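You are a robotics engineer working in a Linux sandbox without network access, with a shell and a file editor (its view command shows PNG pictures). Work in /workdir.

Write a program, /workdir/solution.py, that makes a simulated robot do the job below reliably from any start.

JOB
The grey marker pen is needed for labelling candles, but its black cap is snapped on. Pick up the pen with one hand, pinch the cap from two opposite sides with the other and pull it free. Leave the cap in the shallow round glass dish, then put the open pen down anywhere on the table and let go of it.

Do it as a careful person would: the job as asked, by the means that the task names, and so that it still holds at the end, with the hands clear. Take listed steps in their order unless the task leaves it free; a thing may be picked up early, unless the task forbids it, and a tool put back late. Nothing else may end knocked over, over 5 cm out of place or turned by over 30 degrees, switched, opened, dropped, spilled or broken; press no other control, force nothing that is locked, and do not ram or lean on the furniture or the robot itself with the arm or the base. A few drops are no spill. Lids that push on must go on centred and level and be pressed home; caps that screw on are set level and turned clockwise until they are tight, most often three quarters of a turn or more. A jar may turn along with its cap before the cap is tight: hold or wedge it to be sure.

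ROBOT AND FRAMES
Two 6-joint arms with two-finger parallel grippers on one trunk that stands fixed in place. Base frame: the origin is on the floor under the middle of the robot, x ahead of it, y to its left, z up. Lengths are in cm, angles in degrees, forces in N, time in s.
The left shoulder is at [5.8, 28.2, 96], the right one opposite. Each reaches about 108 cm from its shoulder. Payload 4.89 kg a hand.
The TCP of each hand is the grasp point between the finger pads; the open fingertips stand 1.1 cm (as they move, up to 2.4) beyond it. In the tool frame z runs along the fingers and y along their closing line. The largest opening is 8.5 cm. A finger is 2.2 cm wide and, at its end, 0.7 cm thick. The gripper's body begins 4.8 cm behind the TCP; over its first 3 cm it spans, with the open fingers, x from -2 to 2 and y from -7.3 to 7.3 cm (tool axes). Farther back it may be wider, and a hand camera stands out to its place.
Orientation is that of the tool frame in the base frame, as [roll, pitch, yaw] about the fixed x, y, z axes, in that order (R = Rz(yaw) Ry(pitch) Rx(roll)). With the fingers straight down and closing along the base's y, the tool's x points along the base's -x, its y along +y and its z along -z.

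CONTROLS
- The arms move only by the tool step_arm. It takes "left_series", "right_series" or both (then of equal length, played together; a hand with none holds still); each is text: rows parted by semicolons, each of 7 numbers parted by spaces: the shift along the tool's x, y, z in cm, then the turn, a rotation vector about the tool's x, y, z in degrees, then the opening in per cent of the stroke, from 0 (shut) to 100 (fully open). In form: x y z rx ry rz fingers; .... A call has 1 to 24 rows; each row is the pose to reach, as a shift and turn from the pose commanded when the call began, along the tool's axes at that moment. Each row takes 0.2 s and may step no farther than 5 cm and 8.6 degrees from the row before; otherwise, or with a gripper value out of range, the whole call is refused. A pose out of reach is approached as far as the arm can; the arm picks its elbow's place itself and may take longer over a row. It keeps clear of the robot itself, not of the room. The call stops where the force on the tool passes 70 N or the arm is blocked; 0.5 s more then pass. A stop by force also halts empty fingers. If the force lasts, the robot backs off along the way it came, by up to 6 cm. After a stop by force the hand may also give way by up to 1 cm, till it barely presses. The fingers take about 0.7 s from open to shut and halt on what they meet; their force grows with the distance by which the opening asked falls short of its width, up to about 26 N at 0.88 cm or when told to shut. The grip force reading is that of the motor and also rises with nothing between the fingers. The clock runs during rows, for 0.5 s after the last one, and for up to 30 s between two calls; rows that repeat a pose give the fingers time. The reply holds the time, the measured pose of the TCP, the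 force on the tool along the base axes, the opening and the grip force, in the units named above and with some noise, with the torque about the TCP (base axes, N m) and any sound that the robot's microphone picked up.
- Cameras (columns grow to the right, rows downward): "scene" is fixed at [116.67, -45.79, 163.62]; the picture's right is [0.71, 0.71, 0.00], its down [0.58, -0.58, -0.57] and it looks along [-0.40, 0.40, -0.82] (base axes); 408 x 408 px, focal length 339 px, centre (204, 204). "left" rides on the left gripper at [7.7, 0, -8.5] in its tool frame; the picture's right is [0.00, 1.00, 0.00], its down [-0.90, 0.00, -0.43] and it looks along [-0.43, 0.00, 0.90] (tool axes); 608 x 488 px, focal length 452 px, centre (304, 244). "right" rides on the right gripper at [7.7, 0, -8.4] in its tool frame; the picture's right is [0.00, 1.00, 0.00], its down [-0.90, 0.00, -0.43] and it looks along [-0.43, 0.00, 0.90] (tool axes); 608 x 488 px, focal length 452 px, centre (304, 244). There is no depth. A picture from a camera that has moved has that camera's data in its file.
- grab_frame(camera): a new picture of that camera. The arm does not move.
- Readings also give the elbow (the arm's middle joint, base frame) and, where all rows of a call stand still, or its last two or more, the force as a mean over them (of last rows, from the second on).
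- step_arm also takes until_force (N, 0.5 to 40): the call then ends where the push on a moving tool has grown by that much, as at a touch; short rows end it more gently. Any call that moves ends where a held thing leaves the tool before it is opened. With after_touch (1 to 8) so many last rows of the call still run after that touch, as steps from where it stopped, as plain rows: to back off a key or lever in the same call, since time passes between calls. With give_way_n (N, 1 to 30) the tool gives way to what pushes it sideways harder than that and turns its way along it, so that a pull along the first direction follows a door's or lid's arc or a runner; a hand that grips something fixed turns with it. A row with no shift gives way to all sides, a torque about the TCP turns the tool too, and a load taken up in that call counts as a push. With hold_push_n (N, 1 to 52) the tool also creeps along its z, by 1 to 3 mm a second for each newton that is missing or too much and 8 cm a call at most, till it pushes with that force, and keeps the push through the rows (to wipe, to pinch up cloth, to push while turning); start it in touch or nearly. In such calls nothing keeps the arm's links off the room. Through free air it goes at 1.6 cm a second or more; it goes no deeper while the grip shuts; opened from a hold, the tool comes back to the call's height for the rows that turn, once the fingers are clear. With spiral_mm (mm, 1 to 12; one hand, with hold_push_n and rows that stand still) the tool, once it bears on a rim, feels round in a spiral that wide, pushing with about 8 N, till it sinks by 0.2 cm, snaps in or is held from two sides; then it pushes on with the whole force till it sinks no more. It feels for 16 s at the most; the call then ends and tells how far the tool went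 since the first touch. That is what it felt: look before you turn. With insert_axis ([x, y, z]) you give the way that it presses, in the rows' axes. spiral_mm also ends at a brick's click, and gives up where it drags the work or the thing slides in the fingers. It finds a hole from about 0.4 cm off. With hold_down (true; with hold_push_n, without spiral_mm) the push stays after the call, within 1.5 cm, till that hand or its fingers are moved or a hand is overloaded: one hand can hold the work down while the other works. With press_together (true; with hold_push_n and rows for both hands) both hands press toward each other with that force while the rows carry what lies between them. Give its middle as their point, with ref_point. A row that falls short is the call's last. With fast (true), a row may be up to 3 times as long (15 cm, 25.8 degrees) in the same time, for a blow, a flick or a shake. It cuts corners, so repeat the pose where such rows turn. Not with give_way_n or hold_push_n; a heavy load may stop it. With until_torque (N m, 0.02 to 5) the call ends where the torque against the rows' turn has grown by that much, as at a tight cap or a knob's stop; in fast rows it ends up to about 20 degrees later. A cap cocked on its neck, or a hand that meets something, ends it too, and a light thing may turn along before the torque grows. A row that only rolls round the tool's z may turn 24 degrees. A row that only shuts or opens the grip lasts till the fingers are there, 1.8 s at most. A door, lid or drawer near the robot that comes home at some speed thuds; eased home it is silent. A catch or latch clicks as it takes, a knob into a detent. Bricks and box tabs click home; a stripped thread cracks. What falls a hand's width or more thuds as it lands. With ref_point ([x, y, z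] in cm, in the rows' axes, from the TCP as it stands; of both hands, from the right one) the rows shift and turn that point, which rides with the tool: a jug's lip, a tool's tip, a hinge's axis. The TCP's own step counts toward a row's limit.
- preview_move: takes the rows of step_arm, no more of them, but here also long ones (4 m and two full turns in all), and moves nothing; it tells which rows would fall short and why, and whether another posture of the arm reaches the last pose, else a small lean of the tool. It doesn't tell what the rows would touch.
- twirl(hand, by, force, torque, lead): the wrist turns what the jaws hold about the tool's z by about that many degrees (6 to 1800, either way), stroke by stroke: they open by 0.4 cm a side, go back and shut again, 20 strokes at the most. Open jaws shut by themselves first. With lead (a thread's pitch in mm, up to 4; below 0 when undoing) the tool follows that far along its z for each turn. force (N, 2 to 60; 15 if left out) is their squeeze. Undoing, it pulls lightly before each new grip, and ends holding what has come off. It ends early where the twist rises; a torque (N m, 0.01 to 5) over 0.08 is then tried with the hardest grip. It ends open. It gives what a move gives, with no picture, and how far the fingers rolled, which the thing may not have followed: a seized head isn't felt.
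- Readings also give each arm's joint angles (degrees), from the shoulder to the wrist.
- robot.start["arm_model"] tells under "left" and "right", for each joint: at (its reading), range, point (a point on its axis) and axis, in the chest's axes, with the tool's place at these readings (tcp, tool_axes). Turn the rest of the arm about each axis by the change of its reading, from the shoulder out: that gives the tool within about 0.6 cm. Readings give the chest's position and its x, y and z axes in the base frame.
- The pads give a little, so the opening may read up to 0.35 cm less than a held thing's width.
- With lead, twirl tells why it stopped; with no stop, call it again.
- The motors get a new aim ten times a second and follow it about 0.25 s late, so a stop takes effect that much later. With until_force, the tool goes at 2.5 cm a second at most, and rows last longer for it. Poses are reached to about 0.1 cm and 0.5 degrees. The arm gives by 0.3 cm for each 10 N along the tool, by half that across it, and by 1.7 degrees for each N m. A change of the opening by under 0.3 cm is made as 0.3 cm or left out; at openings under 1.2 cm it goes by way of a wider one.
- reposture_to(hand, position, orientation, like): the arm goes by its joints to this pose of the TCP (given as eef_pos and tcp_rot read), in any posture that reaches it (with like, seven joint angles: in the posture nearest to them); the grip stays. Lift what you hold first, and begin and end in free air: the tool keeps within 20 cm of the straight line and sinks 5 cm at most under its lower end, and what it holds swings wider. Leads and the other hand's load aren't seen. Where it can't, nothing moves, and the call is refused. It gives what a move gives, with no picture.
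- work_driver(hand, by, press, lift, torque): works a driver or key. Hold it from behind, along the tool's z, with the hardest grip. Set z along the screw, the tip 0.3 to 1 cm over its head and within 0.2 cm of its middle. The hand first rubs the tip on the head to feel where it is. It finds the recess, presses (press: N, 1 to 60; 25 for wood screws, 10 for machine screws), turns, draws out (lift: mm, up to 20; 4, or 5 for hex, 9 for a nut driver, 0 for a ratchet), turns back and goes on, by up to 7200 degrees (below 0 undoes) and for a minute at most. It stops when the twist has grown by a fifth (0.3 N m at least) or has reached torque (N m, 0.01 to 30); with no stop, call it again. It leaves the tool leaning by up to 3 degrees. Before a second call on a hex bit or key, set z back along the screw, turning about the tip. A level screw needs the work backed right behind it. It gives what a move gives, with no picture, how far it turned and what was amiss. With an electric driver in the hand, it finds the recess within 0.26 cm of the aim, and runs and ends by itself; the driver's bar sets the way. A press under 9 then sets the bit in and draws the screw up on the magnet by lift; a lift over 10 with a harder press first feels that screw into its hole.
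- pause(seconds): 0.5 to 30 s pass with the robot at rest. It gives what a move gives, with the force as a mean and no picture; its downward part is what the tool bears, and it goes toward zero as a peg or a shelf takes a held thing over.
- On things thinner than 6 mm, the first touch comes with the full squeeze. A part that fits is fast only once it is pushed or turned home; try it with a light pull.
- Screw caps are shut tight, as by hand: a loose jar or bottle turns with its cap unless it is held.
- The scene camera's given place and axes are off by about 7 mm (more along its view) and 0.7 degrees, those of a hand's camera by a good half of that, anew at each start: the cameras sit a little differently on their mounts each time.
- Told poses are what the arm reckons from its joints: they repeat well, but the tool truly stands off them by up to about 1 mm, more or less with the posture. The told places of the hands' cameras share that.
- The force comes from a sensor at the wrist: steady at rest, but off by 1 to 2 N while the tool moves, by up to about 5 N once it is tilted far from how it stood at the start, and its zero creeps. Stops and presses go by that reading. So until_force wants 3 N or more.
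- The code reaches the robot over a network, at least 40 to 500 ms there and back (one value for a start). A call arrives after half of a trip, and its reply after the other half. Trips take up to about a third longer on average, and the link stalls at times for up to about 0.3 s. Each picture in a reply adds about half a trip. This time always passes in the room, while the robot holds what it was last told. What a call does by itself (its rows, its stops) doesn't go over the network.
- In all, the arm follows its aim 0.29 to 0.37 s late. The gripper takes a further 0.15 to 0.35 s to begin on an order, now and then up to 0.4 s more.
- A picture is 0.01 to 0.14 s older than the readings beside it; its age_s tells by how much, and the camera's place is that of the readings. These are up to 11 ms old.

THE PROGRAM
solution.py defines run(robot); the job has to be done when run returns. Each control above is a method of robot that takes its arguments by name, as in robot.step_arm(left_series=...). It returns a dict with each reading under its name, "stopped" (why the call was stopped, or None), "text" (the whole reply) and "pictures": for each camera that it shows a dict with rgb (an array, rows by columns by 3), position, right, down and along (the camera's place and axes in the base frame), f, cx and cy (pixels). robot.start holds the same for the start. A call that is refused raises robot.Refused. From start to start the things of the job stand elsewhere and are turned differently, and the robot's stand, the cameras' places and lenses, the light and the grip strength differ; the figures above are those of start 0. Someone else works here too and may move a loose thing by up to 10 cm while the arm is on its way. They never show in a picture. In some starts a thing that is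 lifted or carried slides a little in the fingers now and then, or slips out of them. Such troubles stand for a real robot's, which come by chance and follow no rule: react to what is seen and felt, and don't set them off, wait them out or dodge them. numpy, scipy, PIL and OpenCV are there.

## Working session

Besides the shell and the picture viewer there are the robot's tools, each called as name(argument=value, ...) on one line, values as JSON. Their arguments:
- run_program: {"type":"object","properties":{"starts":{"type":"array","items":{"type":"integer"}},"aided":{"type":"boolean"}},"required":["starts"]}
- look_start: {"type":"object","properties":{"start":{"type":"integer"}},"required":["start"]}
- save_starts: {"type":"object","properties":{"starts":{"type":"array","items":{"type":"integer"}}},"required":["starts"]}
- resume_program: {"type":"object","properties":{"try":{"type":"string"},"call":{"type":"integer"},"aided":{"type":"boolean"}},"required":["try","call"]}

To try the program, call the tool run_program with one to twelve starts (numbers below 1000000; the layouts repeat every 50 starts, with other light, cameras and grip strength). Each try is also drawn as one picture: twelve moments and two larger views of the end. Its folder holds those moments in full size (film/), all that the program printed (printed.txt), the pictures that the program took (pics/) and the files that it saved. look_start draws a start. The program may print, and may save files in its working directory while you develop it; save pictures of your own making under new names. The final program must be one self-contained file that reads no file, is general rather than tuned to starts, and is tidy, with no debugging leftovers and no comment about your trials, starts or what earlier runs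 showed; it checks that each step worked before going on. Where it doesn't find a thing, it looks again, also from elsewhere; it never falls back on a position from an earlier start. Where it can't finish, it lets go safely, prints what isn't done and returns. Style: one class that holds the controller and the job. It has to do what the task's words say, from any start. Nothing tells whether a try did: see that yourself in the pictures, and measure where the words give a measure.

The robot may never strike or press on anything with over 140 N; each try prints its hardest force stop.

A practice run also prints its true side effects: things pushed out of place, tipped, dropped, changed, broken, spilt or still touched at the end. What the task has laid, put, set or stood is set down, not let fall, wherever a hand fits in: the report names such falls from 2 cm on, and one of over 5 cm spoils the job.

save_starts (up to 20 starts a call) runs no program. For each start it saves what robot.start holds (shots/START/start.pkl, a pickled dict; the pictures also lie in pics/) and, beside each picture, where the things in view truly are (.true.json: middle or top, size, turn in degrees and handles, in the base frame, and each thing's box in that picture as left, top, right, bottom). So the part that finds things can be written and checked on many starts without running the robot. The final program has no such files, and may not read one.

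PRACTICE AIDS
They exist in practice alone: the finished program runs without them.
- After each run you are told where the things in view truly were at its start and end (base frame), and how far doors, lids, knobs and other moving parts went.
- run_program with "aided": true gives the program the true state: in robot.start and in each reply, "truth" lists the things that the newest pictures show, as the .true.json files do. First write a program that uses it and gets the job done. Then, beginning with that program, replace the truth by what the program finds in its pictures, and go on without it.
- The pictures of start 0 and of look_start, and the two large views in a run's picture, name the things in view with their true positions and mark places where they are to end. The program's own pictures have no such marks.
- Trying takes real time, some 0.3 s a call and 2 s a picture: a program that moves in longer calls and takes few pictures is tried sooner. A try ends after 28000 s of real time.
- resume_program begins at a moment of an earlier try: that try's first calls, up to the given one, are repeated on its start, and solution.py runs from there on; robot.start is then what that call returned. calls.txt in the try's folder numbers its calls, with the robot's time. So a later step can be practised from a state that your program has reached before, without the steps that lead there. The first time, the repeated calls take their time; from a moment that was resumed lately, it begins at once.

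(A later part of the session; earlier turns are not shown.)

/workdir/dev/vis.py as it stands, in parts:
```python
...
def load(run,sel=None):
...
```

```bash
cd /workdir && sed -n 1,420p dev/p3.py
```

```text
# ---------------------------------------------------------------------------------------------
# The controller and the job

class Uncapper:
    """Does the job with two arms. A step that fails raises RuntimeError, which says what is amiss."""

    def __init__(self, robot):
        self.robot, self.reading = robot, robot.start
        chest, models = np.array(robot.start["chest position"]), robot.start["arm_model"]
        self.arms = {hand: SimpleNamespace(side=side, base=chest + models[hand]["point"][0],
                                           limits=np.array(models[hand]["range"])[JOINTS])
                     for hand, side in (("left", -1), ("right", 1))}
        self.opening = dict.fromkeys(OTHER, STROKE)
        self.load = dict.fromkeys(OTHER)
        self.mounts = {hand: np.zeros(6) for hand in OTHER}
        self.table = self.dish = self.points = self.distances = self.bare = None
        self.lying = {}
        self.surveys = 0
        self.steps = [("the cap is not pulled off", self.uncap), ("the cap is not in the dish", self.deliver_cap),
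                      ("the open pen is not put down", self.put_pen_down)]

    # Readings ----------------------------------------------------------------------------------

    def pose(self, hand):
        axes = Rotation.from_euler("xyz", self.reading[hand + "_tcp_rot"], degrees=True).as_matrix()
        return np.array(self.reading[hand + "_eef_pos"]), axes

    def joints(self, hand):
        return np.array(self.reading[hand + "_joint angles"])[JOINTS]

    def width(self, hand):
        return float(np.clip(self.reading[hand + "_gripper_width"], 0, STROKE))

    def shape(self, hand, load=None):
        return robot_shape(self.arms[hand], self.joints(hand), self.width(hand), load)

    def held_pose(self, hand):
        """The pose of the part in this hand: the cap's middle, yaw and dip."""
        (tcp, axes), load = self.pose(hand), self.load[hand]
        return np.r_[tcp + axes @ load.at, yaw_dip(axes @ load.axis)]

    def hold(self, hand, pen, span, grip):
        """Note that this hand holds that part of the pen, which has the given pose."""
        self.load[hand] = as_load(pen, span, grip, *self.pose(hand))

    def holder(self, *spans):
        return next((hand for hand, load in self.load.items() if load and load.span in spans), None)

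    def holds(self, hand, grip):
        """Whether the hand holds its load with about this grip."""
        now = self.load[hand] and self.load[hand].grip
        return bool(now) and abs(now.spot - grip.spot) < 1.5 and abs(now.lean - grip.lean) < 45

    def look(self, hand):
        picture = self.robot.grab_frame(camera=hand)["pictures"][hand]
        return make_view(hand, picture, self.mounts[hand], [self.shape(each) for each in OTHER])

    # The room ----------------------------------------------------------------------------------

    def draw_map(self, pen, span):
        """Turn the edge points, less the dish and this part of the pen, into two maps of distances.

        One tells how far the clutter is, the other how far the bare table goes on.
        """
        halo = np.where(self.points[:, 2] > pen[2] - 0.3, 3.0, 1.7)
        points = self.points = self.points[cKDTree(stretch(pen, span)).query(self.points)[0] > halo]
        in_dish = (length(points[:, :2] - self.dish[:2]) < DISH_RADII[1] + 0.8) & (points[:, 2] < self.table + 3)
        points[in_dish, 2] = self.table
        cells = ((points - MAP_LOW) / CELL).astype(int)
        size = ((MAP_HIGH - MAP_LOW) / CELL).astype(int)
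        tops = np.zeros(size[:2])
        np.maximum.at(tops, tuple(cells[:, :2].T), points[:, 2])
        patches = ndimage.label(ndimage.binary_dilation(tops > 0), np.ones((3, 3)))[0]
        tops[np.bincount(patches.ravel())[patches] < 40] = 0
        solid = np.where(tops > self.table + 1, tops, 0)[..., None] > MAP_LOW[2] + CELL * (np.arange(size[2]) + 0.25)
        self.distances = ndimage.distance_transform_edt(~solid, sampling=CELL)
        top = cv2.fillConvexPoly(np.zeros(size[:2], np.uint8), cv2.convexHull(cv2.findNonZero(np.uint8(tops > 0))), 1)
        self.bare = ndimage.distance_transform_edt((top > 0) & (tops == 0), sampling=CELL)

    @staticmethod
    def read_map(grid, points):
        cells = (points[..., :grid.ndim] - MAP_LOW[:grid.ndim]) / CELL - 0.5
        return ndimage.map_coordinates(grid, np.moveaxis(cells, -1, 0), order=1, mode="nearest")

    def floor(self, points):
        """The height of the table, or of the dish, under these points."""
        radius = length(points[..., :2] - self.dish[:2])
        return self.table + np.interp(radius, [*DISH_RADII, 4.8, 5.2], [*DISH_HEIGHTS, DISH_HEIGHTS[1], 0])

    def bare_spot(self):
        """A roomy spot of the table, not far from the robot's middle."""
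        cells = lattice(MAP_LOW[:2], MAP_HIGH[:2], CELL)
        worth = np.minimum(self.bare, 8) - 0.08 * cells[..., 0] - 0.08 * np.abs(cells[..., 1])
        return cells[np.unravel_index(worth.argmax(), worth.shape)]

    # Planning ----------------------------------------------------------------------------------

    def crowding(self, hand, q, width, load, rival=None, landing=False):
        """The cost of postures: it grows as the arm nears the room, the other arm or its limits.

        On landing, the fingertips and the load may come down on the table or the dish.
        """
        arm = self.arms[hand]
        centres, radii, wishes = robot_shape(arm, q, width, load)
        others, other_radii, _ = rival or self.shape(OTHER[hand], self.load[OTHER[hand]])
        near, others = centres.astype(np.float32), np.swapaxes(others, -1, -2).astype(np.float32)
        squares = dot(near, near)[..., None] + (others ** 2).sum(-2, keepdims=True) - 2 * near @ others
        gaps = (np.sqrt(np.abs(squares)) - other_radii.astype(np.float32)).min(-1) - radii - 0.6
        if self.distances is not None:
            heights = centres[..., 2] - self.floor(centres) - radii + 2 * landing * (radii < 1)
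            gaps = np.minimum(gaps, np.minimum(self.read_map(self.distances, centres) - radii, 1.5 * heights))
        play = np.minimum(q - arm.limits[:, 0], arm.limits[:, 1] - q).min(-1)
        play = np.minimum(play, 55 - np.abs(q[..., 4] - 90))
        room = np.concatenate([gaps / wishes, (play[..., None] - 1)], -1)
        unease = np.exp(-np.maximum(room, 0))
        return (unease + 4 * unease ** 5).sum(-1) + BLOCKED * ((room < 0).any(-1) + np.maximum(-room, 0).sum(-1))

    def pose_cost(self, hand, tcps, axes, width, load, **options):
        """The cost of going to some poses, which lie along the last but one axis of `tcps`."""
        q, slack = inverse(self.arms[hand], tcps, axes)
        costs = self.crowding(hand, q, width, load, **options) + np.exp(-np.maximum(slack, 0))
        costs += BLOCKED * (slack < 0.25) * (1.25 - slack) + BLOCKED * (np.abs(q[..., 5] - q[..., :1, 5]) > 150)
        return costs.max(-1) + 0.3 * costs.mean(-1) + length(q[..., 0, :] - self.joints(hand)) / 200

    def approach_cost(self, hand, tcp, axes, rival):
        """The cost of closing in on a grip."""
        tcps = tcp[:, None] - axes[:, None, :, 2] * np.array([[0], [2], [STANDOFF]])
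        return self.pose_cost(hand, tcps, axes[:, None], OPEN, None, rival=rival, landing=True)

    def settle(self, tcp, axes, width, load):
        """The place straight below or above at which the fingertips or the load touch down."""
        balls = tool_shape(width, load)
        balls = balls[balls[:, 3] < 1]
        centres = tcp[..., None, :] + balls[:, :3] @ np.swapaxes(axes, -1, -2)
        return tcp - UP * (centres[..., 2] - self.floor(centres) - balls[:, 3]).min(-1)[..., None]

    def landing(self, hand, load, pen, roll):
        """The pose that sets the load down from this pose, and the cost of that."""
        tcp, axes = carry_pose(load, pen, roll)
        low = self.settle(tcp, axes, 2.0, load)
        tcps = low[:, None] + UP * np.array([[0], [2], [STANDOFF]])
        middle = low + axes @ (load.at + np.mean(load.span) * load.axis)
        fall = middle[:, 2] - self.floor(middle) - PEN_RADIUS
        cost = self.pose_cost(hand, tcps, axes[:, None], 2.4, load, landing=True)
        return low, axes, cost + 2 * fall + BLOCKED * (fall > 1.6)

    @staticmethod
    def cheapest(cost, starts, spread, what, most=BLOCKED):
        """The cheapest choice found from these starts, as arrays of one value each."""
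        plans = [climb(lambda trials: -cost(*trials.T), start, spread, 22, 240) for start in starts]
        choice, score = max(plans, key=lambda plan: plan[1])
        if -score >= most:
            raise RuntimeError("there is no room or reach to " + what)
        return choice[:, None]

    def spilling(self, hand, axes):
        """The cost of pointing the pen down so steeply that a loose cap might slide off."""
        if self.holder(HUNG) != hand:
            return np.zeros(axes.shape[:-2])
        return BLOCKED * np.maximum(-yaw_dip(axes @ self.load[hand].axis)[1] - SAFE_SLOPE, 0)

    def plan_look(self, hand, pen, span, inward):
        """Two poses from which the hand's camera has a free view of a stretch, one from either side."""
        others, radii, _ = self.shape(OTHER[hand])
        points, sides = stretch(pen, span)[::2], np.array([1, -1])
        offsets = others - points[:, None]

        def poses(tilt, fan, lean, back, yaw):
            turn = np.stack([0 * yaw] * 3 + [yaw, 0 * yaw], -1)
            grip = Grip(span[inward < 0] + 3 * inward, inward, lean[:, None], -back[:, None])
            tcps, axes = grip_pose((pen + turn)[:, None], grip, tilt[:, None] - fan[:, None] * sides)
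            return tcps + 2.5 * axes[..., 1] * sides[:, None], axes

        def cost(tilt, fan, lean, back, yaw):
            tcps, axes = poses(tilt, fan, lean, back, yaw)
            sights = (tcps + axes @ CAMERA_AT)[:, :, None] - points
            ahead = np.clip(np.einsum("nvpk,pbk->nvpb", unit(sights), offsets), 0, None)
            hidden = (dot(offsets, offsets) - ahead ** 2 < (radii + 0.3) ** 2).any(-1)
            lines = points[:, None] + sights[..., None, :] * np.linspace(0.15, 0.7, 8)[:, None]
            hidden |= self.read_map(self.distances, lines).min(-1) < 0.3
            awkward = (tilt / 40) ** 2 + ((fan - 20) / 7) ** 2 + (yaw / 12) ** 2
            awkward += np.hypot(1, (lean - 35) / 8) + np.hypot(1, (back - 9) / 2) + self.spilling(hand, axes).max(-1)
            return self.pose_cost(hand, tcps, axes, OPEN, self.load[hand]) + 10 * hidden.mean((1, 2)) + awkward

        starts = [(0, 20, 35, 9, 0), (0, 15, 75, 25, 0)]
        tcps, axes = poses(*self.cheapest(cost, starts, (30, 5, 12, 4, 8), "look closely"))
        return zip(tcps[0], axes[0])

    def plan_grip(self, hand, pen, wish, freedom):
        """A grip and its pose; `freedom` scales how far the grip may depart from the wished one."""
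        rival = self.shape(OTHER[hand])

        def choice(tilt, spot, lean, depth):
            grip = Grip(wish.spot + spot, wish.inward, wish.lean + lean, wish.depth + depth)
            tcp, axes = grip_pose(pen, grip, tilt)
            return grip, tcp, axes, np.maximum(self.settle(tcp, axes, 1.0, None) - tcp + 0.1 * UP, 0)

        def cost(tilt, spot, lean, depth):
            _, tcp, axes, lift = choice(tilt, spot, lean, depth)
            departure = (spot / 0.35) ** 2 + (lean / 15) ** 2 + ((depth - lift[:, 2]) / 0.25) ** 2
            return self.approach_cost(hand, tcp + lift, axes, rival) + (tilt / 40) ** 2 + departure / freedom ** 2

        spread = (25, freedom / 3, 15 * freedom, freedom / 4)
        grip, tcp, axes, lift = choice(*self.cheapest(cost, [(0, 0, 0, 0)], spread, "take hold")[:, 0])
        return grip, tcp + lift, axes

    def plan_handover(self, giver, grip):
        """The pose in which one hand holds the pen low over bare table for the other's grip."""
        taker, load = OTHER[giver], self.load[giver]

        def cost(x, y, z, yaw, dip, roll, tilt):
            pen = np.stack([x, y, z, yaw, dip], -1)
            (tcp, axes), (other_tcp, other_axes) = carry_pose(load, pen, roll), grip_pose(pen, grip, tilt)
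            q = inverse(self.arms[giver], tcp, axes)[0][:, None]
            other_q = inverse(self.arms[taker], other_tcp, other_axes)[0][:, None]
            rival = robot_shape(self.arms[giver], q, 1.0, None)
            tcps = tcp[:, None] - axes[:, None, :, 2] * np.array([[0], [STANDOFF]])
            total = self.pose_cost(giver, tcps, axes[:, None], OPEN, load,
                                   rival=robot_shape(self.arms[taker], other_q, OPEN, None))
            tcps = other_tcp[:, None] + np.stack([0 * tcp, -STANDOFF * other_axes[..., 2],
                                                  -PULL * grip.inward * heading(yaw, dip)], 1)
            total += self.pose_cost(taker, tcps, other_axes[:, None], OPEN, None, rival=rival)
            total += 6 * np.exp(-self.read_map(self.bare, stretch(pen, PEN)) / 3).mean(-1)
            return total + 0.15 * (z - self.table) + (tilt / 20) ** 2 + (dip / 10) ** 2 + BLOCKED * (np.abs(dip) > 15)

        starts = [(*self.bare_spot(), self.table + 12, yaw, 0, 0, 0) for yaw in (-135, -45, 45, 135)]
        choice = self.cheapest(cost, starts, (6, 8, 6, 30, 5, 30, 15), "pass the pen")[:, 0]
        return carry_pose(load, choice[:5], choice[5])

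    def plan_laying(self, hand):
        """The pose that lays the hand's load flat on bare table."""
        load, now = self.load[hand], self.held_pose(hand)

        def pen(x, y, yaw):
            return np.stack([x, y, self.table + 0 * x, yaw, 0 * x], -1)

        def cost(x, y, yaw, roll):
            bare = self.read_map(self.bare, stretch(pen(x, y, yaw), PEN)).min(-1)
            total = self.landing(hand, load, pen(x, y, yaw), roll)[2]
            return total + 10 * np.exp(-bare / 3) + BLOCKED * (bare < 1) + (roll / 10) ** 2

        starts = [(*self.bare_spot(), now[3] + turn, 0) for turn in (-60, 60, 180)]
        x, y, yaw, roll = self.cheapest(cost, starts, (6, 8, 40, 5), "lay " + NAMES[load.span] + " down")
        tcp, axes, _ = self.landing(hand, load, pen(x, y, yaw), roll)
        return tcp[0], axes[0]

    def plan_placing(self, hand, load, most):
        """The pose that sets the held cap down in the dish."""
        def cap(x, y, yaw, dip):
            return np.stack([x, y, self.table + 0 * x, yaw, dip], -1)

        def cost(x, y, yaw, dip, roll):
            toppling = heading(yaw, 0) * (CAP[1] * np.sign(dip) * (np.cos(np.radians(dip)) - 1))[:, None]
            out = length((stretch(cap(x, y, yaw, 0 * dip), CAP) + toppling[:, None] - self.dish)[..., :2]).max(-1)
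            return self.landing(hand, load, cap(x, y, yaw, dip), roll)[2] + (out - CAP[1]) ** 2 + BLOCKED * (out > 3.4)

        bearing = yaw_dip(self.dish - self.arms[hand].base)[0]
        starts = [(*self.dish[:2], bearing + turn, 15, -0.7 * turn) for turn in (-40, -15, 15, 40)]
        x, y, yaw, dip, roll = self.cheapest(cost, starts, (0.7, 0.7, 12, 12, 15), "set the cap in the dish", most)
        tcp, axes, _ = self.landing(hand, load, cap(x, y, yaw, dip), roll)
        return tcp[0], axes[0]

    def plan_tipping(self, hand):
        """Poses that bring the loose cap low over the dish and tip the pen till the cap slides off."""
        load = self.load[hand]

        def poses(x, y, yaw, roll, hover, slope, back):
            zero = 0 * x
            heights = np.stack([hover, 0.4 * hover + 0.6, zero + 1, zero + 1.1, zero + 1.2], -1)
            slopes = np.stack([zero + SAFE_SLOPE - 3, 0.4 * (SAFE_SLOPE - 3) + 0.6 * slope, slope, zero + 37, zero + 44], -1)
            retreat = back[..., None] * [0, 0, 0, 0.4, 1]
            yaw = yaw[..., None] + 0 * slopes
            tips = np.stack(np.broadcast_arrays(x[..., None], y[..., None], self.table + 0.4 + heights), -1)
            middles = tips - heading(yaw, 0) * retreat[..., None] + heading(yaw, slopes) * load.span[0]
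            return carry_pose(load, np.concatenate([middles, np.stack([yaw + 180, -slopes], -1)], -1), roll[..., None])

        def cost(x, y, yaw, roll, hover, slope, back):
            landing = np.stack([x, y], -1) - heading(yaw, 0)[:, :2] * (0.8 + 0.4 * back[:, None])
            out = length(landing - self.dish[:2])
            total = self.pose_cost(hand, *poses(x, y, yaw, roll, hover, slope, back), 1.0, load, landing=True)
            total += 1.5 * out ** 2 + back ** 2 + (roll / 15) ** 2 + 0.02 * (hover - 7) ** 2 + np.exp((slope - 30) / 2.5)
            return total + BLOCKED * ((out > 3.2) | (slope > 36) | (slope < 24) | (hover < 4))

        bearing = yaw_dip(self.dish - self.arms[hand].base)[0]
        starts = [(*self.dish[:2], bearing + turn, 0, 9, 29, 0) for turn in (-20, 0, 20)]
        tcps, axes = poses(*self.cheapest(cost, starts, (1, 1, 10, 10, 3, 3, 0.7), "tip the cap into the dish"))
        return tcps[0], axes[0]

    def plan_path(self, hand, goal):
        """Joint angles along a curve to the goal that keeps clear of everything."""
        start, load = self.joints(hand), self.load[hand]
        width = max(self.width(hand), self.opening[hand])

        def curve(bends, count):
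            t = np.linspace(0, 1, count)[:, None]
            bends = bends[..., None, :]
            return start + t * (goal - start) + 3 * t * (1 - t) * ((1 - t) * bends[..., :6] + t * bends[..., 6:])

        def cost(*bends):
            bends = np.stack(bends, -1)
            q = curve(bends, count)[:, 1:-1]
            costs = self.crowding(hand, q, width, load)
            if load:
                tcps, axes, _ = forward(self.arms[hand], q)
                costs += 0.03 * (tcps[..., 2] - self.table) + self.spilling(hand, axes)
            return costs.max(-1) + costs.mean(-1) + dot(bends, bends) / 3000

        count = int(np.clip(np.abs(goal - start).max() / 4, 10, 26))
        bends = np.zeros(12)
        if cost(*bends[:, None])[0] > 2:
            bends = self.cheapest(cost, [bends], [8, 12, 12, 12, 10, 10] * 2, "move the %s arm" % hand)[:, 0]
        return curve(bends, 200)

    # Moving ------------------------------------------------------------------------------------

    def send(self, hand, tcps, axes, **options):
        """One call of step_arm through these poses; notes and raises the loss of a load."""
        tcp, frame = self.pose(hand)
        turns = Rotation.from_matrix(frame.T @ axes).as_rotvec(degrees=True)
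        rows = np.c_[(tcps - tcp) @ frame, turns, np.full(len(tcps), 100 * self.opening[hand] / STROKE)]
        series = "; ".join(" ".join("%.3f" % value for value in row) for row in rows)
        self.reading = self.robot.step_arm(**{hand + "_series": series}, **options)
        for each, load in self.load.items():
            if load and self.width(each) < 0.45:
                x, y, _, yaw, _ = self.held_pose(each)
                self.lying[BARREL if load.span == HUNG else load.span] = np.r_[x, y, self.table + PEN_RADIUS, yaw, 0]
                self.load[each] = None
                raise RuntimeError("%s has slipped from the %s hand" % (NAMES[load.span], each))

    def follow(self, hand, tcps, axes, step, **options):
        """Play a finely sampled path, easing in and out; gives whether an awaited touch ended it."""
        turns = np.degrees(Rotation.from_matrix(axes[1:] @ np.swapaxes(axes[:-1], 1, 2)).magnitude())
        effort = np.r_[0, np.cumsum(np.maximum(length(np.diff(tcps, axis=0)) / step, turns / 6.5) + 1e-9)]
        calls = int(effort[-1] / 19) + 1
        share = effort[-1] / calls
        paces = np.r_[0.4, np.ones(int(share)), 0.45, 0.15]
        for call in range(calls):
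            rows = np.searchsorted(effort, share * (call + np.cumsum(paces) / paces.sum()) - 1e-6)
            self.send(hand, tcps[rows], axes[rows], **options)
            stopped, leant = self.reading["stopped"], "leant on" in self.reading["text"]
            if stopped and options and not leant:
                return True
            misses = length(tcps - self.pose(hand)[0])
            if stopped or leant or misses[rows[-1]] > 1.5:
                rows = np.searchsorted(effort, effort[misses.argmin()] - np.arange(0.5, 3, 0.5))
                self.send(hand, tcps[rows], axes[rows])
                raise RuntimeError("the %s arm was held up" % hand)
        return False

    def straight(self, hand, tcp, axes=None, step=2.0, **options):
        start, frame = self.pose(hand)
        turn = np.zeros(3) if axes is None else Rotation.from_matrix(frame.T @ axes).as_rotvec()
        t = np.linspace(0, 1, 200)[:, None]
        frames = frame @ Rotation.from_rotvec(t * turn).as_matrix()
        return self.follow(hand, start + t * (tcp - start), frames, step, **options)

    def shift(self, hand, offset, step=2.0):
        self.straight(hand, self.pose(hand)[0] + offset, None, step)

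    def swing(self, hand, q):
        """Move through free air to these joint angles."""
        tcps, axes, _ = forward(self.arms[hand], self.plan_path(hand, q))
        self.follow(hand, tcps, axes, 1.6 if self.holder(HUNG) == hand else 3.5)

    def travel(self, hand, tcp, axes):
        self.swing(hand, inverse(self.arms[hand], tcp, axes)[0])

    def fingers(self, hand, opening):
        self.opening[hand] = opening
        tcp, axes = self.pose(hand)
        self.send(hand, tcp[None], axes[None])

    def let_go(self, hand, away=None):
        """Open a little, so that what was held settles between the fingers, then wider, and leave."""
        self.load[hand] = None
        self.fingers(hand, self.width(hand) + 0.7)
        self.fingers(hand, 2.6)
        self.shift(hand, STANDOFF * (-self.pose(hand)[1][:, 2] if away is None else away))

    # Looking -----------------------------------------------------------------------------------

    def sweep(self, hand):
        """Pictures of the table along both arcs, from other places at each survey."""
        views, phase = [], (0, 0.4, -0.4)[self.surveys % 3]
        self.fingers(hand, STROKE)
        for step, *postures in ARCS:
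            for k in range(-5, 6):
                self.swing(hand, np.r_[(k + phase) * step, postures[k % 2]] * [1, 1, 1, 1, 1, self.arms[hand].side])
                views.append(self.look(hand))
        self.swing(hand, REST)
        return views

    def survey(self, span):
        """Search the table for the dish and a part of the pen; with two empty hands, also map it."""
        for hand in OTHER:
            self.swing(hand, REST)
        views = [view for hand in OTHER if not self.load[hand] for view in self.sweep(hand)]
        self.surveys += 1
        if not any(self.load.values()):
            self.mounts = calibrate(views)
            self.points = point_cloud(views)
            self.table = table_height(self.points)
        dish, score = find_rim(views, (70, -60), (135, 50), self.table + DISH_HEIGHTS[1], 0.2)
        if score < 0.4:
            raise RuntimeError("the dish is not to be seen")
        self.dish, self.table = dish, (self.table + dish[2] - DISH_HEIGHTS[1]) / 2
        pen, score = find_part(views, (66, -55), (126, 50), self.table + np.arange(0.5, 14, 0.6), span)
        if score < 0.6:
            raise RuntimeError(NAMES[span] + " is not to be seen")
        self.lying[span] = pen
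        self.draw_map(pen, span)

    def look_closely(self, hand, pen, span, inward):
        if not self.load[hand]:
            self.fingers(hand, OPEN)
        views = []
        for tcp, axes in self.plan_look(hand, pen, span, inward):
            self.travel(hand, tcp, axes)
```

```bash
cd /workdir && sed -n 420,720p dev/p3.py
```

```text
            self.travel(hand, tcp, axes)
            views.append(self.look(hand))
        return views

    def inspect_lying(self, hand, span, inward):
        """Measure a lying part from near by, following it if it lies a little way off."""
        for _ in range(3):
            expected = self.lying.pop(span)
            views = self.look_closely(hand, expected, span, inward)
            pen, score = fit_pen(views, expected, span, 0.7, UP)
            if score < 0.68:
                heights = np.arange(self.table + 0.5, expected[2] + 2, 0.6)
                pen, score = find_part(views, expected[:2] - 22, expected[:2] + 22, heights, span)
            if score < 0.62:
                break
            self.lying[span] = pen
            if length(stretch(pen, span) - stretch(expected, span)).max() < 3:
                return pen
        raise RuntimeError(NAMES[span] + " is not where it was")

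    def inspect_held(self, giver, inward):
        """Measure how the pen sits in one hand, with the other hand's camera."""
        load, expected = self.load[giver], self.held_pose(giver)
        views = self.look_closely(OTHER[giver], expected, load.span, inward)
        for spread in (0.6, 2.0):
            pen, score = fit_pen(views, expected, load.span, spread, self.pose(giver)[1][:, 1])
            if score > 0.65:
                self.hold(giver, pen, load.span, load.grip)
                return pen
        raise RuntimeError("the pen is not to be seen in the %s hand" % giver)

    def inspect_dish(self, hand):
        """Measure the dish's place, following it if it has been moved; gives the last views."""
        for _ in range(3):
            x, y, z = self.dish
            bearing = yaw_dip(self.dish - self.arms[hand].base)[0]
            views = self.look_closely(hand, np.r_[self.dish, bearing, 0], (-4, 4), 1)
            dish, score = find_rim(views, (x - 17, y - 17), (x + 17, y + 17), z, 0)
            if score < 0.33:
                break
            self.dish = dish
            if length(dish - (x, y, z)) < 2:
                return views
        raise RuntimeError("the dish is not to be seen")

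    def confirm_dish(self, hand):
        """A last glance before the cap goes down."""
        view = self.look(hand)
        if climb(lambda centres: rim_scores([view], centres), self.dish, (0.2, 0.2, 0), 4, 100)[1] < 0.15:
            raise RuntimeError("the dish is not where it was")

    # Handling ----------------------------------------------------------------------------------

    def pinch(self, hand, tcp, axes):
        """Close in on a grip from the standoff and shut the fingers; withdraws if that fails."""
        self.straight(hand, tcp - 3 * axes[:, 2], axes)
        self.straight(hand, tcp, axes, 0.5, until_force=5)
        if length(self.pose(hand)[0] - tcp) < 0.6:
            self.fingers(hand, 0)
            if 0.6 < self.width(hand) < 1.7:
                return
        self.fingers(hand, OPEN)
        self.straight(hand, tcp - STANDOFF * axes[:, 2], axes)
        raise RuntimeError("the %s hand has missed its grip" % hand)

    def pick(self, hand, span, wish):
        pen = self.inspect_lying(hand, span, wish.inward)
        grip, tcp, axes = self.plan_grip(hand, pen, wish, 1.0)
        self.travel(hand, tcp - STANDOFF * axes[:, 2], axes)
        view = self.look(hand)
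        seen, score = fit_pen([view], pen, span, 0.4, UP)
        if score < 0.5 or length(project(view, stretch(seen, span)) - project(view, stretch(pen, span))).mean() > 25:
            raise RuntimeError(NAMES[span] + " has been moved")
        self.pinch(hand, tcp, axes)
        self.hold(hand, self.lying.pop(span), span, grip)
        self.shift(hand, 5 * UP, 1.0)

    def fetch(self, span, options):
        """Pick a part up with the first of these hands and grips that gets at it."""
        if span not in self.lying:
            self.survey(span)
        for hand, wish in options:
            try:
                self.plan_grip(hand, self.lying[span], wish, 1.0)
            except RuntimeError:
                continue
            if self.load[hand]:
                self.pass_on(hand, self.clear_grip(self.load[hand].grip))
            elif not self.load[OTHER[hand]]:
                self.swing(OTHER[hand], REST)
            self.pick(hand, span, wish)
            return
        del self.lying[span]
        raise RuntimeError(NAMES[span] + " is out of reach")

    def present(self, giver, wish):
        """Hold the pen out for the other hand's grip; gives the pen's pose, and that hand's."""
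        self.travel(giver, *self.plan_handover(giver, wish))
        pen = self.inspect_held(giver, wish.inward)
        return pen, *self.plan_grip(OTHER[giver], pen, wish, 0.1)[1:]

    def join(self, giver, wish):
        """Grip the pen with the other hand too."""
        taker = OTHER[giver]
        pen, tcp, axes = self.present(giver, wish)
        self.travel(taker, tcp - STANDOFF * axes[:, 2], axes)
        self.pinch(taker, tcp, axes)
        self.hold(taker, pen, self.load[giver].span, wish)

    def pass_on(self, giver, wish):
        self.join(giver, wish)
        self.let_go(giver)
        self.swing(giver, REST)

    @staticmethod
    def clear_grip(*taken):
        """A grip on the barrel that is clear of these."""
        return next(grip for grip in (MIDDLE_GRIP, FRONT_GRIP, REAR_GRIP)
                    if all(abs(grip.spot - other.spot) > 3 for other in taken))

    def regrip(self, hand, wish):
        """Pass the pen to and fro till this hand holds it with this grip."""
        while not self.holds(hand, wish):
            holder = self.holder(PEN, HUNG, BARREL)
            now = self.load[holder].grip
            if holder == hand:
                self.pass_on(holder, self.clear_grip(now, wish))
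            else:
                self.pass_on(holder, wish if abs(now.spot - wish.spot) > 3 else FRONT_GRIP)

    def set_down(self, hand, tcp, axes):
        """Lower the load from the standoff above this pose till it touches, and let go."""
        self.straight(hand, tcp + UP, axes, 1.5)
        touched = self.straight(hand, tcp - 0.8 * UP, axes, 0.25, until_force=3)
        if not touched:
            self.straight(hand, tcp + STANDOFF * UP, axes)
            raise RuntimeError("there is nothing under the %s hand" % hand)
        self.shift(hand, 0.1 * UP)
        self.lying[self.load[hand].span] = self.held_pose(hand)
        self.let_go(hand, UP)

    def lay(self, hand):
        tcp, axes = self.plan_laying(hand)
        self.travel(hand, tcp + STANDOFF * UP, axes)
        self.set_down(hand, tcp, axes)

    def reaches_dish(self, hand, load):
        try:
            self.plan_placing(hand, load, 14)
        except RuntimeError:
            return False
        return True

    def place_cap(self, hand):
        self.inspect_dish(hand)
        tcp, axes = self.plan_placing(hand, self.load[hand], 20)
        self.travel(hand, tcp + STANDOFF * UP, axes)
        self.confirm_dish(hand)
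        self.set_down(hand, tcp, axes)

    def hang_cap(self, hand):
        """Slide the cap back over the nib till it meets its seat, draw it off the seat and let go."""
        holder = OTHER[hand]
        if length(self.held_pose(hand)[:3] - self.held_pose(holder)[:3]) > PULL + 1:
            pen, tcp, axes = self.present(holder, self.load[hand].grip)
            self.travel(hand, tcp - PULL * heading(*pen[3:]), axes)
        pen = self.held_pose(holder)
        seat, axes = self.pose(hand)[0] + pen[:3] - self.held_pose(hand)[:3], turned("ZY", *pen[3:])
        for k in range(14):
            aim = seat + 0.26 * np.sqrt(k) * axes[:, 1:] @ heading(137.5 * k, 0)[:2]
            self.straight(hand, aim - 3.2 * axes[:, 0], None, 0.8)
            touched = self.straight(hand, aim + 0.6 * axes[:, 0], None, 0.2, until_force=4)
            contact = self.pose(hand)[0]
            if touched and (aim - contact) @ axes[:, 0] < 0.5:
                self.straight(hand, contact - 1.7 * axes[:, 0], None, 0.4)
                self.straight(hand, aim - (PEN[0] - HUNG[0]) * axes[:, 0], None, 0.4)
                self.load[holder].span = HUNG
                self.let_go(hand)
                self.swing(hand, REST)
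                return
            self.straight(hand, aim - 3.2 * axes[:, 0], None, 0.8)
        self.straight(hand, seat - (PULL + 2) * axes[:, 0])
        raise RuntimeError("the cap does not go over the nib")

    def tip_cap(self):
        """Carry the loose cap to the dish on the nib, and let it slide off onto the bottom."""
        self.regrip("right", END_GRIP)
        self.inspect_dish("right")
        tcps, axes = self.plan_tipping("right")
        self.travel("right", tcps[0], axes[0])
        self.confirm_dish("right")
        for tcp, frame in zip(tcps[1:], axes[1:]):
            self.straight("right", tcp, frame, 0.8)
        self.load["right"].span = BARREL
        self.shift("right", 3 * heading(*self.held_pose("right")[3:]), 0.6)
        self.shift("right", STANDOFF * UP)

    # The job -----------------------------------------------------------------------------------

    def uncap(self):
        """Pick the pen up, pinch the cap with the other hand and pull it free.

        For a dish within the fingers' reach the right hand gets the cap, else the pen's rear end.
        """
        if not self.holder(PEN) and PEN not in self.lying:
            self.survey(PEN)
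        level = np.zeros(5)
        near = self.reaches_dish("right", as_load(level, CAP, CAP_GRIP, *grip_pose(level, CAP_GRIP, 0)))
        first, second, other = (REAR_GRIP, CAP_GRIP, TIP_GRIP) if near else (TIP_GRIP, END_GRIP, REAR_GRIP)
        if not self.holder(PEN):
            self.fetch(PEN, [("left", first), ("right", other), ("left", other), ("right", first)])
        self.regrip("left", first)
        self.join("left", second)
        hand = "right" if near else "left"
        self.shift(hand, -PULL * heading(*self.held_pose(hand)[3:]), 0.4)
        self.load[hand].span, self.load[OTHER[hand]].span = CAP, BARREL

    def fetch_barrel(self):
        if not self.holder(BARREL):
            grips = (MIDDLE_GRIP, MIDDLE_GRIP._replace(inward=-1), REAR_GRIP)
            self.fetch(BARREL, [(hand, grip) for hand in OTHER if not self.load[hand] for grip in grips])

    def in_dish(self, cap):
        return length(stretch(cap, CAP)[:, :2] - self.dish[:2]).max() < DISH_RADII[1] and cap[2] < self.table + 2

    def deliver_cap(self):
        """Leave the cap in the dish. One beyond the fingers' reach gets it from the tip of the pen."""
        if not self.holder(CAP, HUNG):
            if CAP not in self.lying:
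                self.survey(CAP)
                if self.in_dish(self.lying[CAP]):
                    return
            hands = sorted(OTHER, key=lambda hand: (bool(self.load[hand]), hand == "left"))
            self.fetch(CAP, [(hand, grip) for hand in hands for grip in (CAP_GRIP, CAP_GRIP._replace(spot=0.25, inward=-1))])
        hand = self.holder(CAP)
        if hand and self.reaches_dish(hand, self.load[hand]):
            self.place_cap(hand)
        else:
            if hand:
                self.fetch_barrel()
                self.hang_cap(hand)
            hand = "right"
            self.tip_cap()
        self.lying.pop(CAP, None)
        views = self.inspect_dish(hand)
        cap, score = find_part(views, self.dish[:2] - 7, self.dish[:2] + 7, self.table + np.array([0.7, 1.3]), CAP)
        if score < 0.55 or not self.in_dish(cap):
            raise RuntimeError("the cap is not to be seen in the dish")

    def put_pen_down(self):
        """Lay the open pen on the table and see that it stays there."""
        self.fetch_barrel()
        hand = self.holder(BARREL)
        if self.holds(hand, END_GRIP):
            self.pass_on(hand, MIDDLE_GRIP)
            hand = OTHER[hand]
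        self.swing(OTHER[hand], REST)
        inward = self.load[hand].grip.inward
        self.lay(hand)
        if self.inspect_lying(hand, BARREL, inward)[2] > self.table + 1.5:
            raise RuntimeError("the open pen does not lie on the table")
        self.swing(hand, REST)

    def regroup(self):
        """After a setback, leave the pen to one hand and get both hands into free air."""
        if all(load and load.span != CAP for load in self.load.values()):
            self.let_go("right")
        for hand, load in self.load.items():
            if self.crowding(hand, self.joints(hand), self.width(hand), load) >= BLOCKED:
                self.shift(hand, 2 * UP - 4 * self.pose(hand)[1][:, 2], 1.0)

    def give_up(self):
        """Lay down what is held, withdraw, and say what is not done."""
        for hand in OTHER:
            with contextlib.suppress(RuntimeError, self.robot.Refused):
                if self.load[hand]:
                    self.lay(hand)
                self.swing(hand, REST)
        print("Not done: " + "; ".join(lack for lack, _ in self.steps) + ".")

    def work(self):
        """Take the steps in turn; after a setback, take the step again from how things then are."""
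        setbacks = 0
        while self.steps and setbacks < 14 and self.surveys < 6:
            try:
                self.steps[0][1]()
                self.steps.pop(0)
            except (RuntimeError, self.robot.Refused) as setback:
                print("Setback: %s." % setback)
                setbacks += 1
                with contextlib.suppress(RuntimeError, self.robot.Refused):
                    self.regroup()
        if self.steps:
            self.give_up()


def run(robot):
    Uncapper(robot).work()
```

```bash
cd /workdir && cat dev/dbg.py && cat dev/sim.py && cat dev/off.py && cat dev/mk.sh && cat dev/mont.py && ls && ls runs 2>/dev/null | head -50
```

```text
import pickle, time, traceback
np.set_printoptions(precision=2, suppress=True, linewidth=170)
class Spy:
    def __init__(s, robot): s.r = robot; s.start = robot.start; s.Refused = robot.Refused; s.T = {}; s.n = 0; s.t = 0; s.seen = {}
    def grab_frame(s, **k):
        r = s.r.grab_frame(**k); s.n += 1
        for t in r.get('truth', []):
            c = np.array(t['centre']); old = s.T.get(t['name']); mine = t['name'] in ('marker pen', 'marker cap', 'glass dish')
            if (old is None and mine) or (old is not None and length(old - c) > .25):
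                print('      truth', s.n, t['name'], c, t.get('yaw'), t.get('tilt'), '' if mine else 'MOVED from %s' % old); s.T[t['name']] = c
            s.T.setdefault(t['name'], c); s.seen[t['name']] = c
        return r
    def __getattr__(s, name):
        def call(**k):
            r = getattr(s.r, name)(**k); s.n += 1; s.t = r['time_s']; h = 'left' if 'left_series' in k else 'right'
            extra = [l[:110] for l in r['text'].split('\n') if not l.startswith(('left_', 'right_', 'chest', 'time_s', 'stopped')) and 'joints allow' not in l]
            if r['stopped'] or extra: print('    >>', s.n, h, str(r['stopped'])[:70], extra, r[h + '_eef_pos'], 'F', r[h + '_contact_force'], 'w', r['left_gripper_width'], r['right_gripper_width'])
            return r
        return call
def trace(name):
    f = getattr(Uncapper, name)
    def g(s, *a, **k):
        print('[%d t=%.0f] %s' % (s.robot.n, s.robot.t, name), *[x for x in a if isinstance(x, (str, int))]); r = f(s, *a, **k)
        if name == 'survey':
            print('  table %.2f' % s.table, 'dish', s.dish); pickle.dump((s.mounts, s.points.astype(np.float32), s.table, s.dish, s.pen), open('survey.pkl', 'wb'))
        if name in ('pinch',): print('  w', s.width('left'), s.width('right'), 'F', s.reading['left_contact_force'], s.reading['right_contact_force'])
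        return r
    setattr(Uncapper, name, g)
for n in 'survey pick join pinch set_down let_go place_cap ferry_cap tip_cap lay_pen recover find_again cap_in_dish'.split():
    if hasattr(Uncapper, n): trace(n)
_ch = Uncapper.cheapest
def cheapest(cost, starts, spread, what, most=BLOCKED):
    c = _ch(cost, starts, spread, what, 1e9); v = cost(*c)[0]
    if len(c) < 12 and not what.startswith('look') or v > 8: print('  plan', what, c[:, 0] if len(c) < 12 else '', 'cost %.1f' % v)
    if v >= most: raise RuntimeError("there is no room or reach to " + what)
    return c
Uncapper.cheapest = staticmethod(cheapest)
def shown(f):
    def g(*a, **k):
        r = f(*a, **k); print('  ', f.__name__, r[0], '%.2f' % r[1]); return r
    return g
find_rim, find_part = shown(find_rim), shown(find_part)
_ins = Uncapper.inspect
def inspect(s, hand, pen, span, *a):
    global fit_pen
    keep = fit_pen
    def fit(views, *b):
        r = keep(views, *b); T = s.robot.seen; err = ''
        if 'marker pen' in T and span != CAP:
            ax = heading(*r[0][3:]); e = r[0][:3] + 5.7 * ax - T['marker pen']; err = 'err pen along %.2f across %.2f' % (e @ ax, length(e - ax * (e @ ax)))
        if 'marker cap' in T and span != BARREL: err += ' cap %s' % (r[0][:3] + heading(*r[0][3:]) * (span[0] - CAP[0]) - T['marker cap'])
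        print('   fit', r[0], 'moved', np.r_[r[0][:3] - pen[:3], (r[0][3:] - pen[3:] + 180) % 360 - 180], '%.2f' % r[1], err)
        return r
    fit_pen = fit
    try: return _ins(s, hand, pen, span, *a)
    finally: fit_pen = keep
Uncapper.inspect = inspect
_run = run
def run(robot):
    spy = Spy(robot)
    try: _run(spy)
    except Exception: print(traceback.format_exc()[-500:])
    print('end'); spy.grab_frame(camera='scene')
exec(open('/workdir/dev/off.py').read()); exec(open('/workdir/dev/p3.py').read())
class Fake:
    """kinematic stand-in: plays rows exactly"""
    class Refused(Exception): pass
    def __init__(s,st):
        s.start=pickle.load(open(f'/workdir/shots/{st%50}/start.pkl','rb')); s.r=dict(s.start); s.A=arms(st); s.log=[]
    def step_arm(s,**k):
        h='left' if 'left_series' in k else 'right'; rows=np.array([[float(x) for x in r.split()] for r in k[h+'_series'].split(';')])
        assert len(rows)<=24,len(rows)
        p=np.array(s.r[h+'_eef_pos']); R=Rotation.from_euler('xyz',s.r[h+'_tcp_rot'],degrees=True).as_matrix()
        P=p+rows[:,:3]@R.T; Rs=R@Rotation.from_rotvec(rows[:,3:6],degrees=True).as_matrix()
        assert length(np.diff(np.r_[[p],P],axis=0)).max()<5
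        Q=np.r_[[R],Rs]; assert np.degrees(Rotation.from_matrix(Q[1:]@Q[:-1].transpose(0,2,1)).magnitude()).max()<8.6
        q,sl=inverse(s.A[h],P,Rs); s.log+=[(h,x) for x in q]
        s.r=dict(s.r); s.r[h+'_eef_pos']=P[-1]; s.r[h+'_tcp_rot']=Rotation.from_matrix(Rs[-1]).as_euler('xyz',degrees=True)
        s.r[h+'_joint angles']=np.insert(q[-1],2,0); s.r[h+'_gripper_width']=max(1.0,rows[-1,6]*.085); s.r['text']=''; s.r['stopped']='touch' if k.get('until_force') in (3,4) else None
        return s.r
def offline(run):
    st=int(run.split('start')[1]); m,P=pickle.load(open(f'/workdir/dev/c_{run}.pkl','rb')); T=truth(st)
    u=Uncapper(Fake(st)); u.points=P; u.table=76.; u.dish=T['glass dish']+[0,0,.55]; u.lying[PEN]=np.r_[T['marker pen']+[0,5.8,0],-90,0]; u.draw_map(u.lying[PEN],PEN); u.T=T
    u.swing('left',REST); u.swing('right',REST)
    return u
def verbose():
    global fit_pen,find_rim,find_part,project
    ch=Uncapper.cheapest
    def cheapest(cost,starts,spread,what,most=BLOCKED):
        t=time.time(); c=ch(cost,starts,spread,what,1e9); v=cost(*c)[0]
        if len(c)<12 or v>12: print('  ',what,c[:,0] if len(c)<12 else '','cost %.2f'%v,'%.1fs'%(time.time()-t),flush=True)
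        if v>=most: raise RuntimeError(what)
        return c
    Uncapper.cheapest=staticmethod(cheapest)
    Uncapper.look=lambda s,h:None; Uncapper.confirm_dish=lambda s,h:None
    fit_pen=lambda v,p,s,sp,n:(p,1); project=lambda v,p:p
    find_rim=lambda v,lo,hi,z,d:(np.r_[(np.array(lo)+hi)/2,z],1)
    find_part=lambda v,lo,hi,z,sp:(np.r_[(np.array(lo)+hi)/2,z[0],0,0],1)
import glob,json,pickle,time,sys,os
exec(open('/workdir/dev/p1.py').read()); exec(open('/workdir/dev/p2.py').read())
np.set_printoptions(precision=2,suppress=True,linewidth=170)
def arms(st):
    s=pickle.load(open(f'/workdir/shots/{st%50}/start.pkl','rb'))
    return {h:SimpleNamespace(side=1 if h=='right' else -1,base=np.array(s['chest position'])+s['arm_model'][h]['point'][0],limits=np.array(s['arm_model'][h]['range'])[JOINTS]) for h in OTHER}
def loadv(f,A,mounts=None,width=8.5):
    j=json.load(open(f[:-4]+'.json')); j['rgb']=cv2.imread(f)[...,::-1].copy(); h=f.split('_')[-1][:-4]
    R=np.column_stack([j['right'],j['down'],j['along']])@CAMERA_AXES.T; p=np.array(j['position'])-R@CAMERA_AT
    v=make_view(h,j,mounts[h] if mounts else np.zeros(6),[robot_shape(A[h],inverse(A[h],p,R)[0],width,None)]); v.rgb=j['rgb']; v.name=os.path.basename(f); return v
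def pics(run): return [f for f in sorted(glob.glob(f'/workdir/runs/{run}/pics/*.png')) if '/000_' not in f and 'scene' not in f]
def truth(st):
    T={}
    for c in ['scene','left','right']:
        for t in json.load(open(f'/workdir/shots/{st%50}/pics/000_{c}.true.json'))['things']: T[t['name']]=np.array(t['centre'])
    return T
def survey(run,n=44):
    st=int(run.split('start')[1]); A=arms(st); V=[loadv(f,A) for f in pics(run)[:n]]; c=f'/workdir/dev/c_{run}.pkl'
    if not os.path.exists(c):
        t=time.time(); m=calibrate(V); t1=time.time(); P=point_cloud(V); print('times',t1-t,time.time()-t1); pickle.dump((m,P),open(c,'wb'))
    m,P=pickle.load(open(c,'rb'))
    for v in V: remount(v,m[v.hand])
    return st,A,V,m,P
def hpic(P,k=6):
    H=np.zeros((85*k,140*k),np.float32); ij=((P[:,:2]-MAP_LOW[:2])*k).astype(int); ok=(ij>=0).all(1)&(ij<H.shape).all(1)
    np.maximum.at(H,(ij[ok,0],ij[ok,1]),P[ok,2]); H=cv2.dilate(H,np.ones((2,2)))
    im=cv2.applyColorMap(np.clip((H-73)*8.5,0,255).astype(np.uint8),cv2.COLORMAP_TURBO); im[H==0]=0
    return im[::-1,::-1].copy()
cd /workdir; cat dev/p1.py dev/p2.py dev/p3.py $1 > solution.py; python3 -c "import ast;ast.parse(open('solution.py').read())"
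import sys,glob
from PIL import Image,ImageDraw
# usage: mont.py out cols scale files...
out,cols,sc=sys.argv[1],int(sys.argv[2]),float(sys.argv[3]); F=sys.argv[4:]
w,h=int(608*sc),int(488*sc)
W=Image.new('RGB',(w*cols,h*((len(F)+cols-1)//cols)))
for i,f in enumerate(F):
    im=Image.open(f).convert('RGB'); k=min(w/im.width,h/im.height); im=im.resize((int(im.width*k),int(im.height*k)),Image.LANCZOS)
    ImageDraw.Draw(im).text((3,3),'/'.join(f.split('/')[-3::2]),fill=(255,255,0)); W.paste(im,(i%cols*w,i//cols*h))
W.save(out)
dev
pics
runs
shots
solution.py
start0
002_start0
005_start13
006_start13
007_start13
008_start13
009_start6
010_start0
010_start11
010_start16
010_start18
010_start2
010_start4
010_start7
010_start9
011_start1
011_start10
011_start12
011_start14
011_start15
011_start3
011_start5
011_start8
012_start1
012_start10
012_start17
012_start8
013_start0
013_start13
014_start8
015_start8
016_start8
017_start8
018_start0
018_start13
018_start17
018_start8
```

```bash
cd /workdir && ls runs/018_start0 runs/018_start0/pics | head -30; python3 - <<'E'
import json
T=json.load(open('/workdir/shots/13/pics/000_scene.true.json'))
for t in T['things']:
    if 'marker' in t['name'] or 'dish' in t['name']: print(t)
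print([t['name'] for t in T['things']])
E
cat runs/018_start0/printed.txt | grep -v MOVED | cut -c1-200 | tail -50
```

```text
runs/018_start0:
calls.txt
film
film.png
pics
printed.txt
solution.py
survey.pkl

runs/018_start0/pics:
000_left.json
000_left.png
000_right.json
000_right.png
000_scene.json
000_scene.png
004_right.json
004_right.png
006_right.json
006_right.png
008_right.json
008_right.png
011_right.json
011_right.png
013_right.json
013_right.png
015_right.json
015_right.png
018_right.json
018_right.png
{'name': 'marker pen', 'centre': [92.0, 2.2, 85.0], 'size': [1.1, 1.1, 12.5], 'yaw': 0.0, 'tilt': 90, 'foot_top_z': [84.3, 85.7], 'box': [206, 276, 267, 292]}
{'name': 'glass dish', 'centre': [105.0, -24.9, 76.7], 'size': [8.7, 8.5, 1.3], 'yaw': -90.0, 'tilt': 0, 'foot_top_z': [76.0, 77.3], 'box': [41, 324, 95, 371]}
{'name': 'marker cap', 'centre': [91.9, 8.0, 85.0], 'size': [1.3, 1.1, 3.7], 'yaw': 0.0, 'tilt': 90, 'foot_top_z': [84.2, 85.8], 'box': [266, 286, 289, 296]}
['marker pen', 'glass dish', 'round scale tare key', 'round scale power key', 'round scale', 'tall steel jug', 'marker cap']
[0 t=0] survey
      truth 3 marker pen [97.   7.2 85. ] 0.0 90 
      truth 3 glass dish [117.  -17.2  76.7] -83.0 0 
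      truth 26 marker cap [96.9 13.  85. ] 0.0 90 
   find_rim [116.99 -17.13  77.18] 0.47
   find_part [ 96.71  13.01  85.07 -89.06   0.01] 0.70
  table 76.06 dish [116.99 -17.13  77.18]
  plan set the cap in the dish [112.33 -20.89 -52.14  40.25  74.11] cost 136.4
[95 t=131] pick left
   fit [ 96.88  12.72  85.15 -90.     0.14] moved [ 0.16 -0.29  0.09 -0.94  0.13] 0.76 err pen along 0.18 across 0.19 cap [-0.02 -0.28  0.15]
  plan grip the pen [11.32 -0.27  8.12 -0.16] cost 3.9
[100 t=169] pinch left
  w 1.33 8.5 F [0.0, 0.0, 0.7] [-0.1, -0.8, -0.5]
[105 t=181] join left
  plan pass the pen [  91.48   29.18   95.48 -127.41   -4.29   14.81    9.14] cost 7.2
      truth 110 marker pen [88.2 24.7 95.7] -35.0 94 
      truth 110 marker cap [91.7 29.4 95.2] -35.0 94 
   fit [  91.8    29.61   95.97 -126.78    0.72] moved [0.37 0.41 0.58 0.5  5.  ] 0.85 err pen along -0.39 across 0.20 cap [0.1  0.21 0.77]
  plan grip the pen [-45.63  -0.    -1.53   0.  ] cost 4.3
[112 t=197] pinch right
  w 1.33 1.05 F [0.7, -0.3, 0.3] [-5.0, -1.7, -1.1]
    >> 117 left None ['heard: pop'] [94.45, 33.97, 96.97] F [-0.2, -0.2, 0.6] w 1.33 0.99
[117 t=215] ferry_cap
[118 t=218] let_go left
    >> 119 left None ['heard: thud'] [92.04, 30.88, 96.95] F [0.2, -0.1, 0.4] w 2.01 0.99
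[123 t=230] tip_cap
  plan tip the cap into the dish [117.42 -17.05  14.88   3.92   8.25  29.28   0.22] cost 3.7
      truth 126 marker pen [109.7 -19.1  87.4] -81.0 113 
   find_rim [117.15 -17.06  77.18] 0.29
[132 t=255] join right
  plan pass the pen [ 89.86  29.73  93.86 233.93  -5.33  11.13   5.57] cost 8.2
      truth 136 marker pen [86.3 24.8 94.1] -38.0 99 
      truth 136 marker cap [95.1 32.7 76.6] -3.0 90 
   fit [  89.63   29.45   93.17 -126.67  -10.31] moved [-0.19 -0.27 -0.58 -0.58 -4.73] 0.83 err pen along -0.10 across 0.15
  plan grip the pen [ 8.06  0.    0.   -0.  ] cost 0.3
[138 t=269] pinch left
  w 0.99 0.99 F [1.2, -1.0, 1.0] [-4.6, -0.4, -0.7]
[142 t=278] let_go right
[147 t=290] lay_pen
  plan lay the pen down [  91.2    28.69 -122.34    0.  ] cost 1.4
[148 t=293] set_down left
    >> 150 left stopped in row 7 (left hand): the force on the tool changed by as much [] [88.7, 24.77, 78.61] F [0.0, -0.2, 1.7] w 0.99 2.6
[151 t=299] let_go left
end
      truth 156 marker pen [88.1 23.9 76.5] -32.0 90 
```

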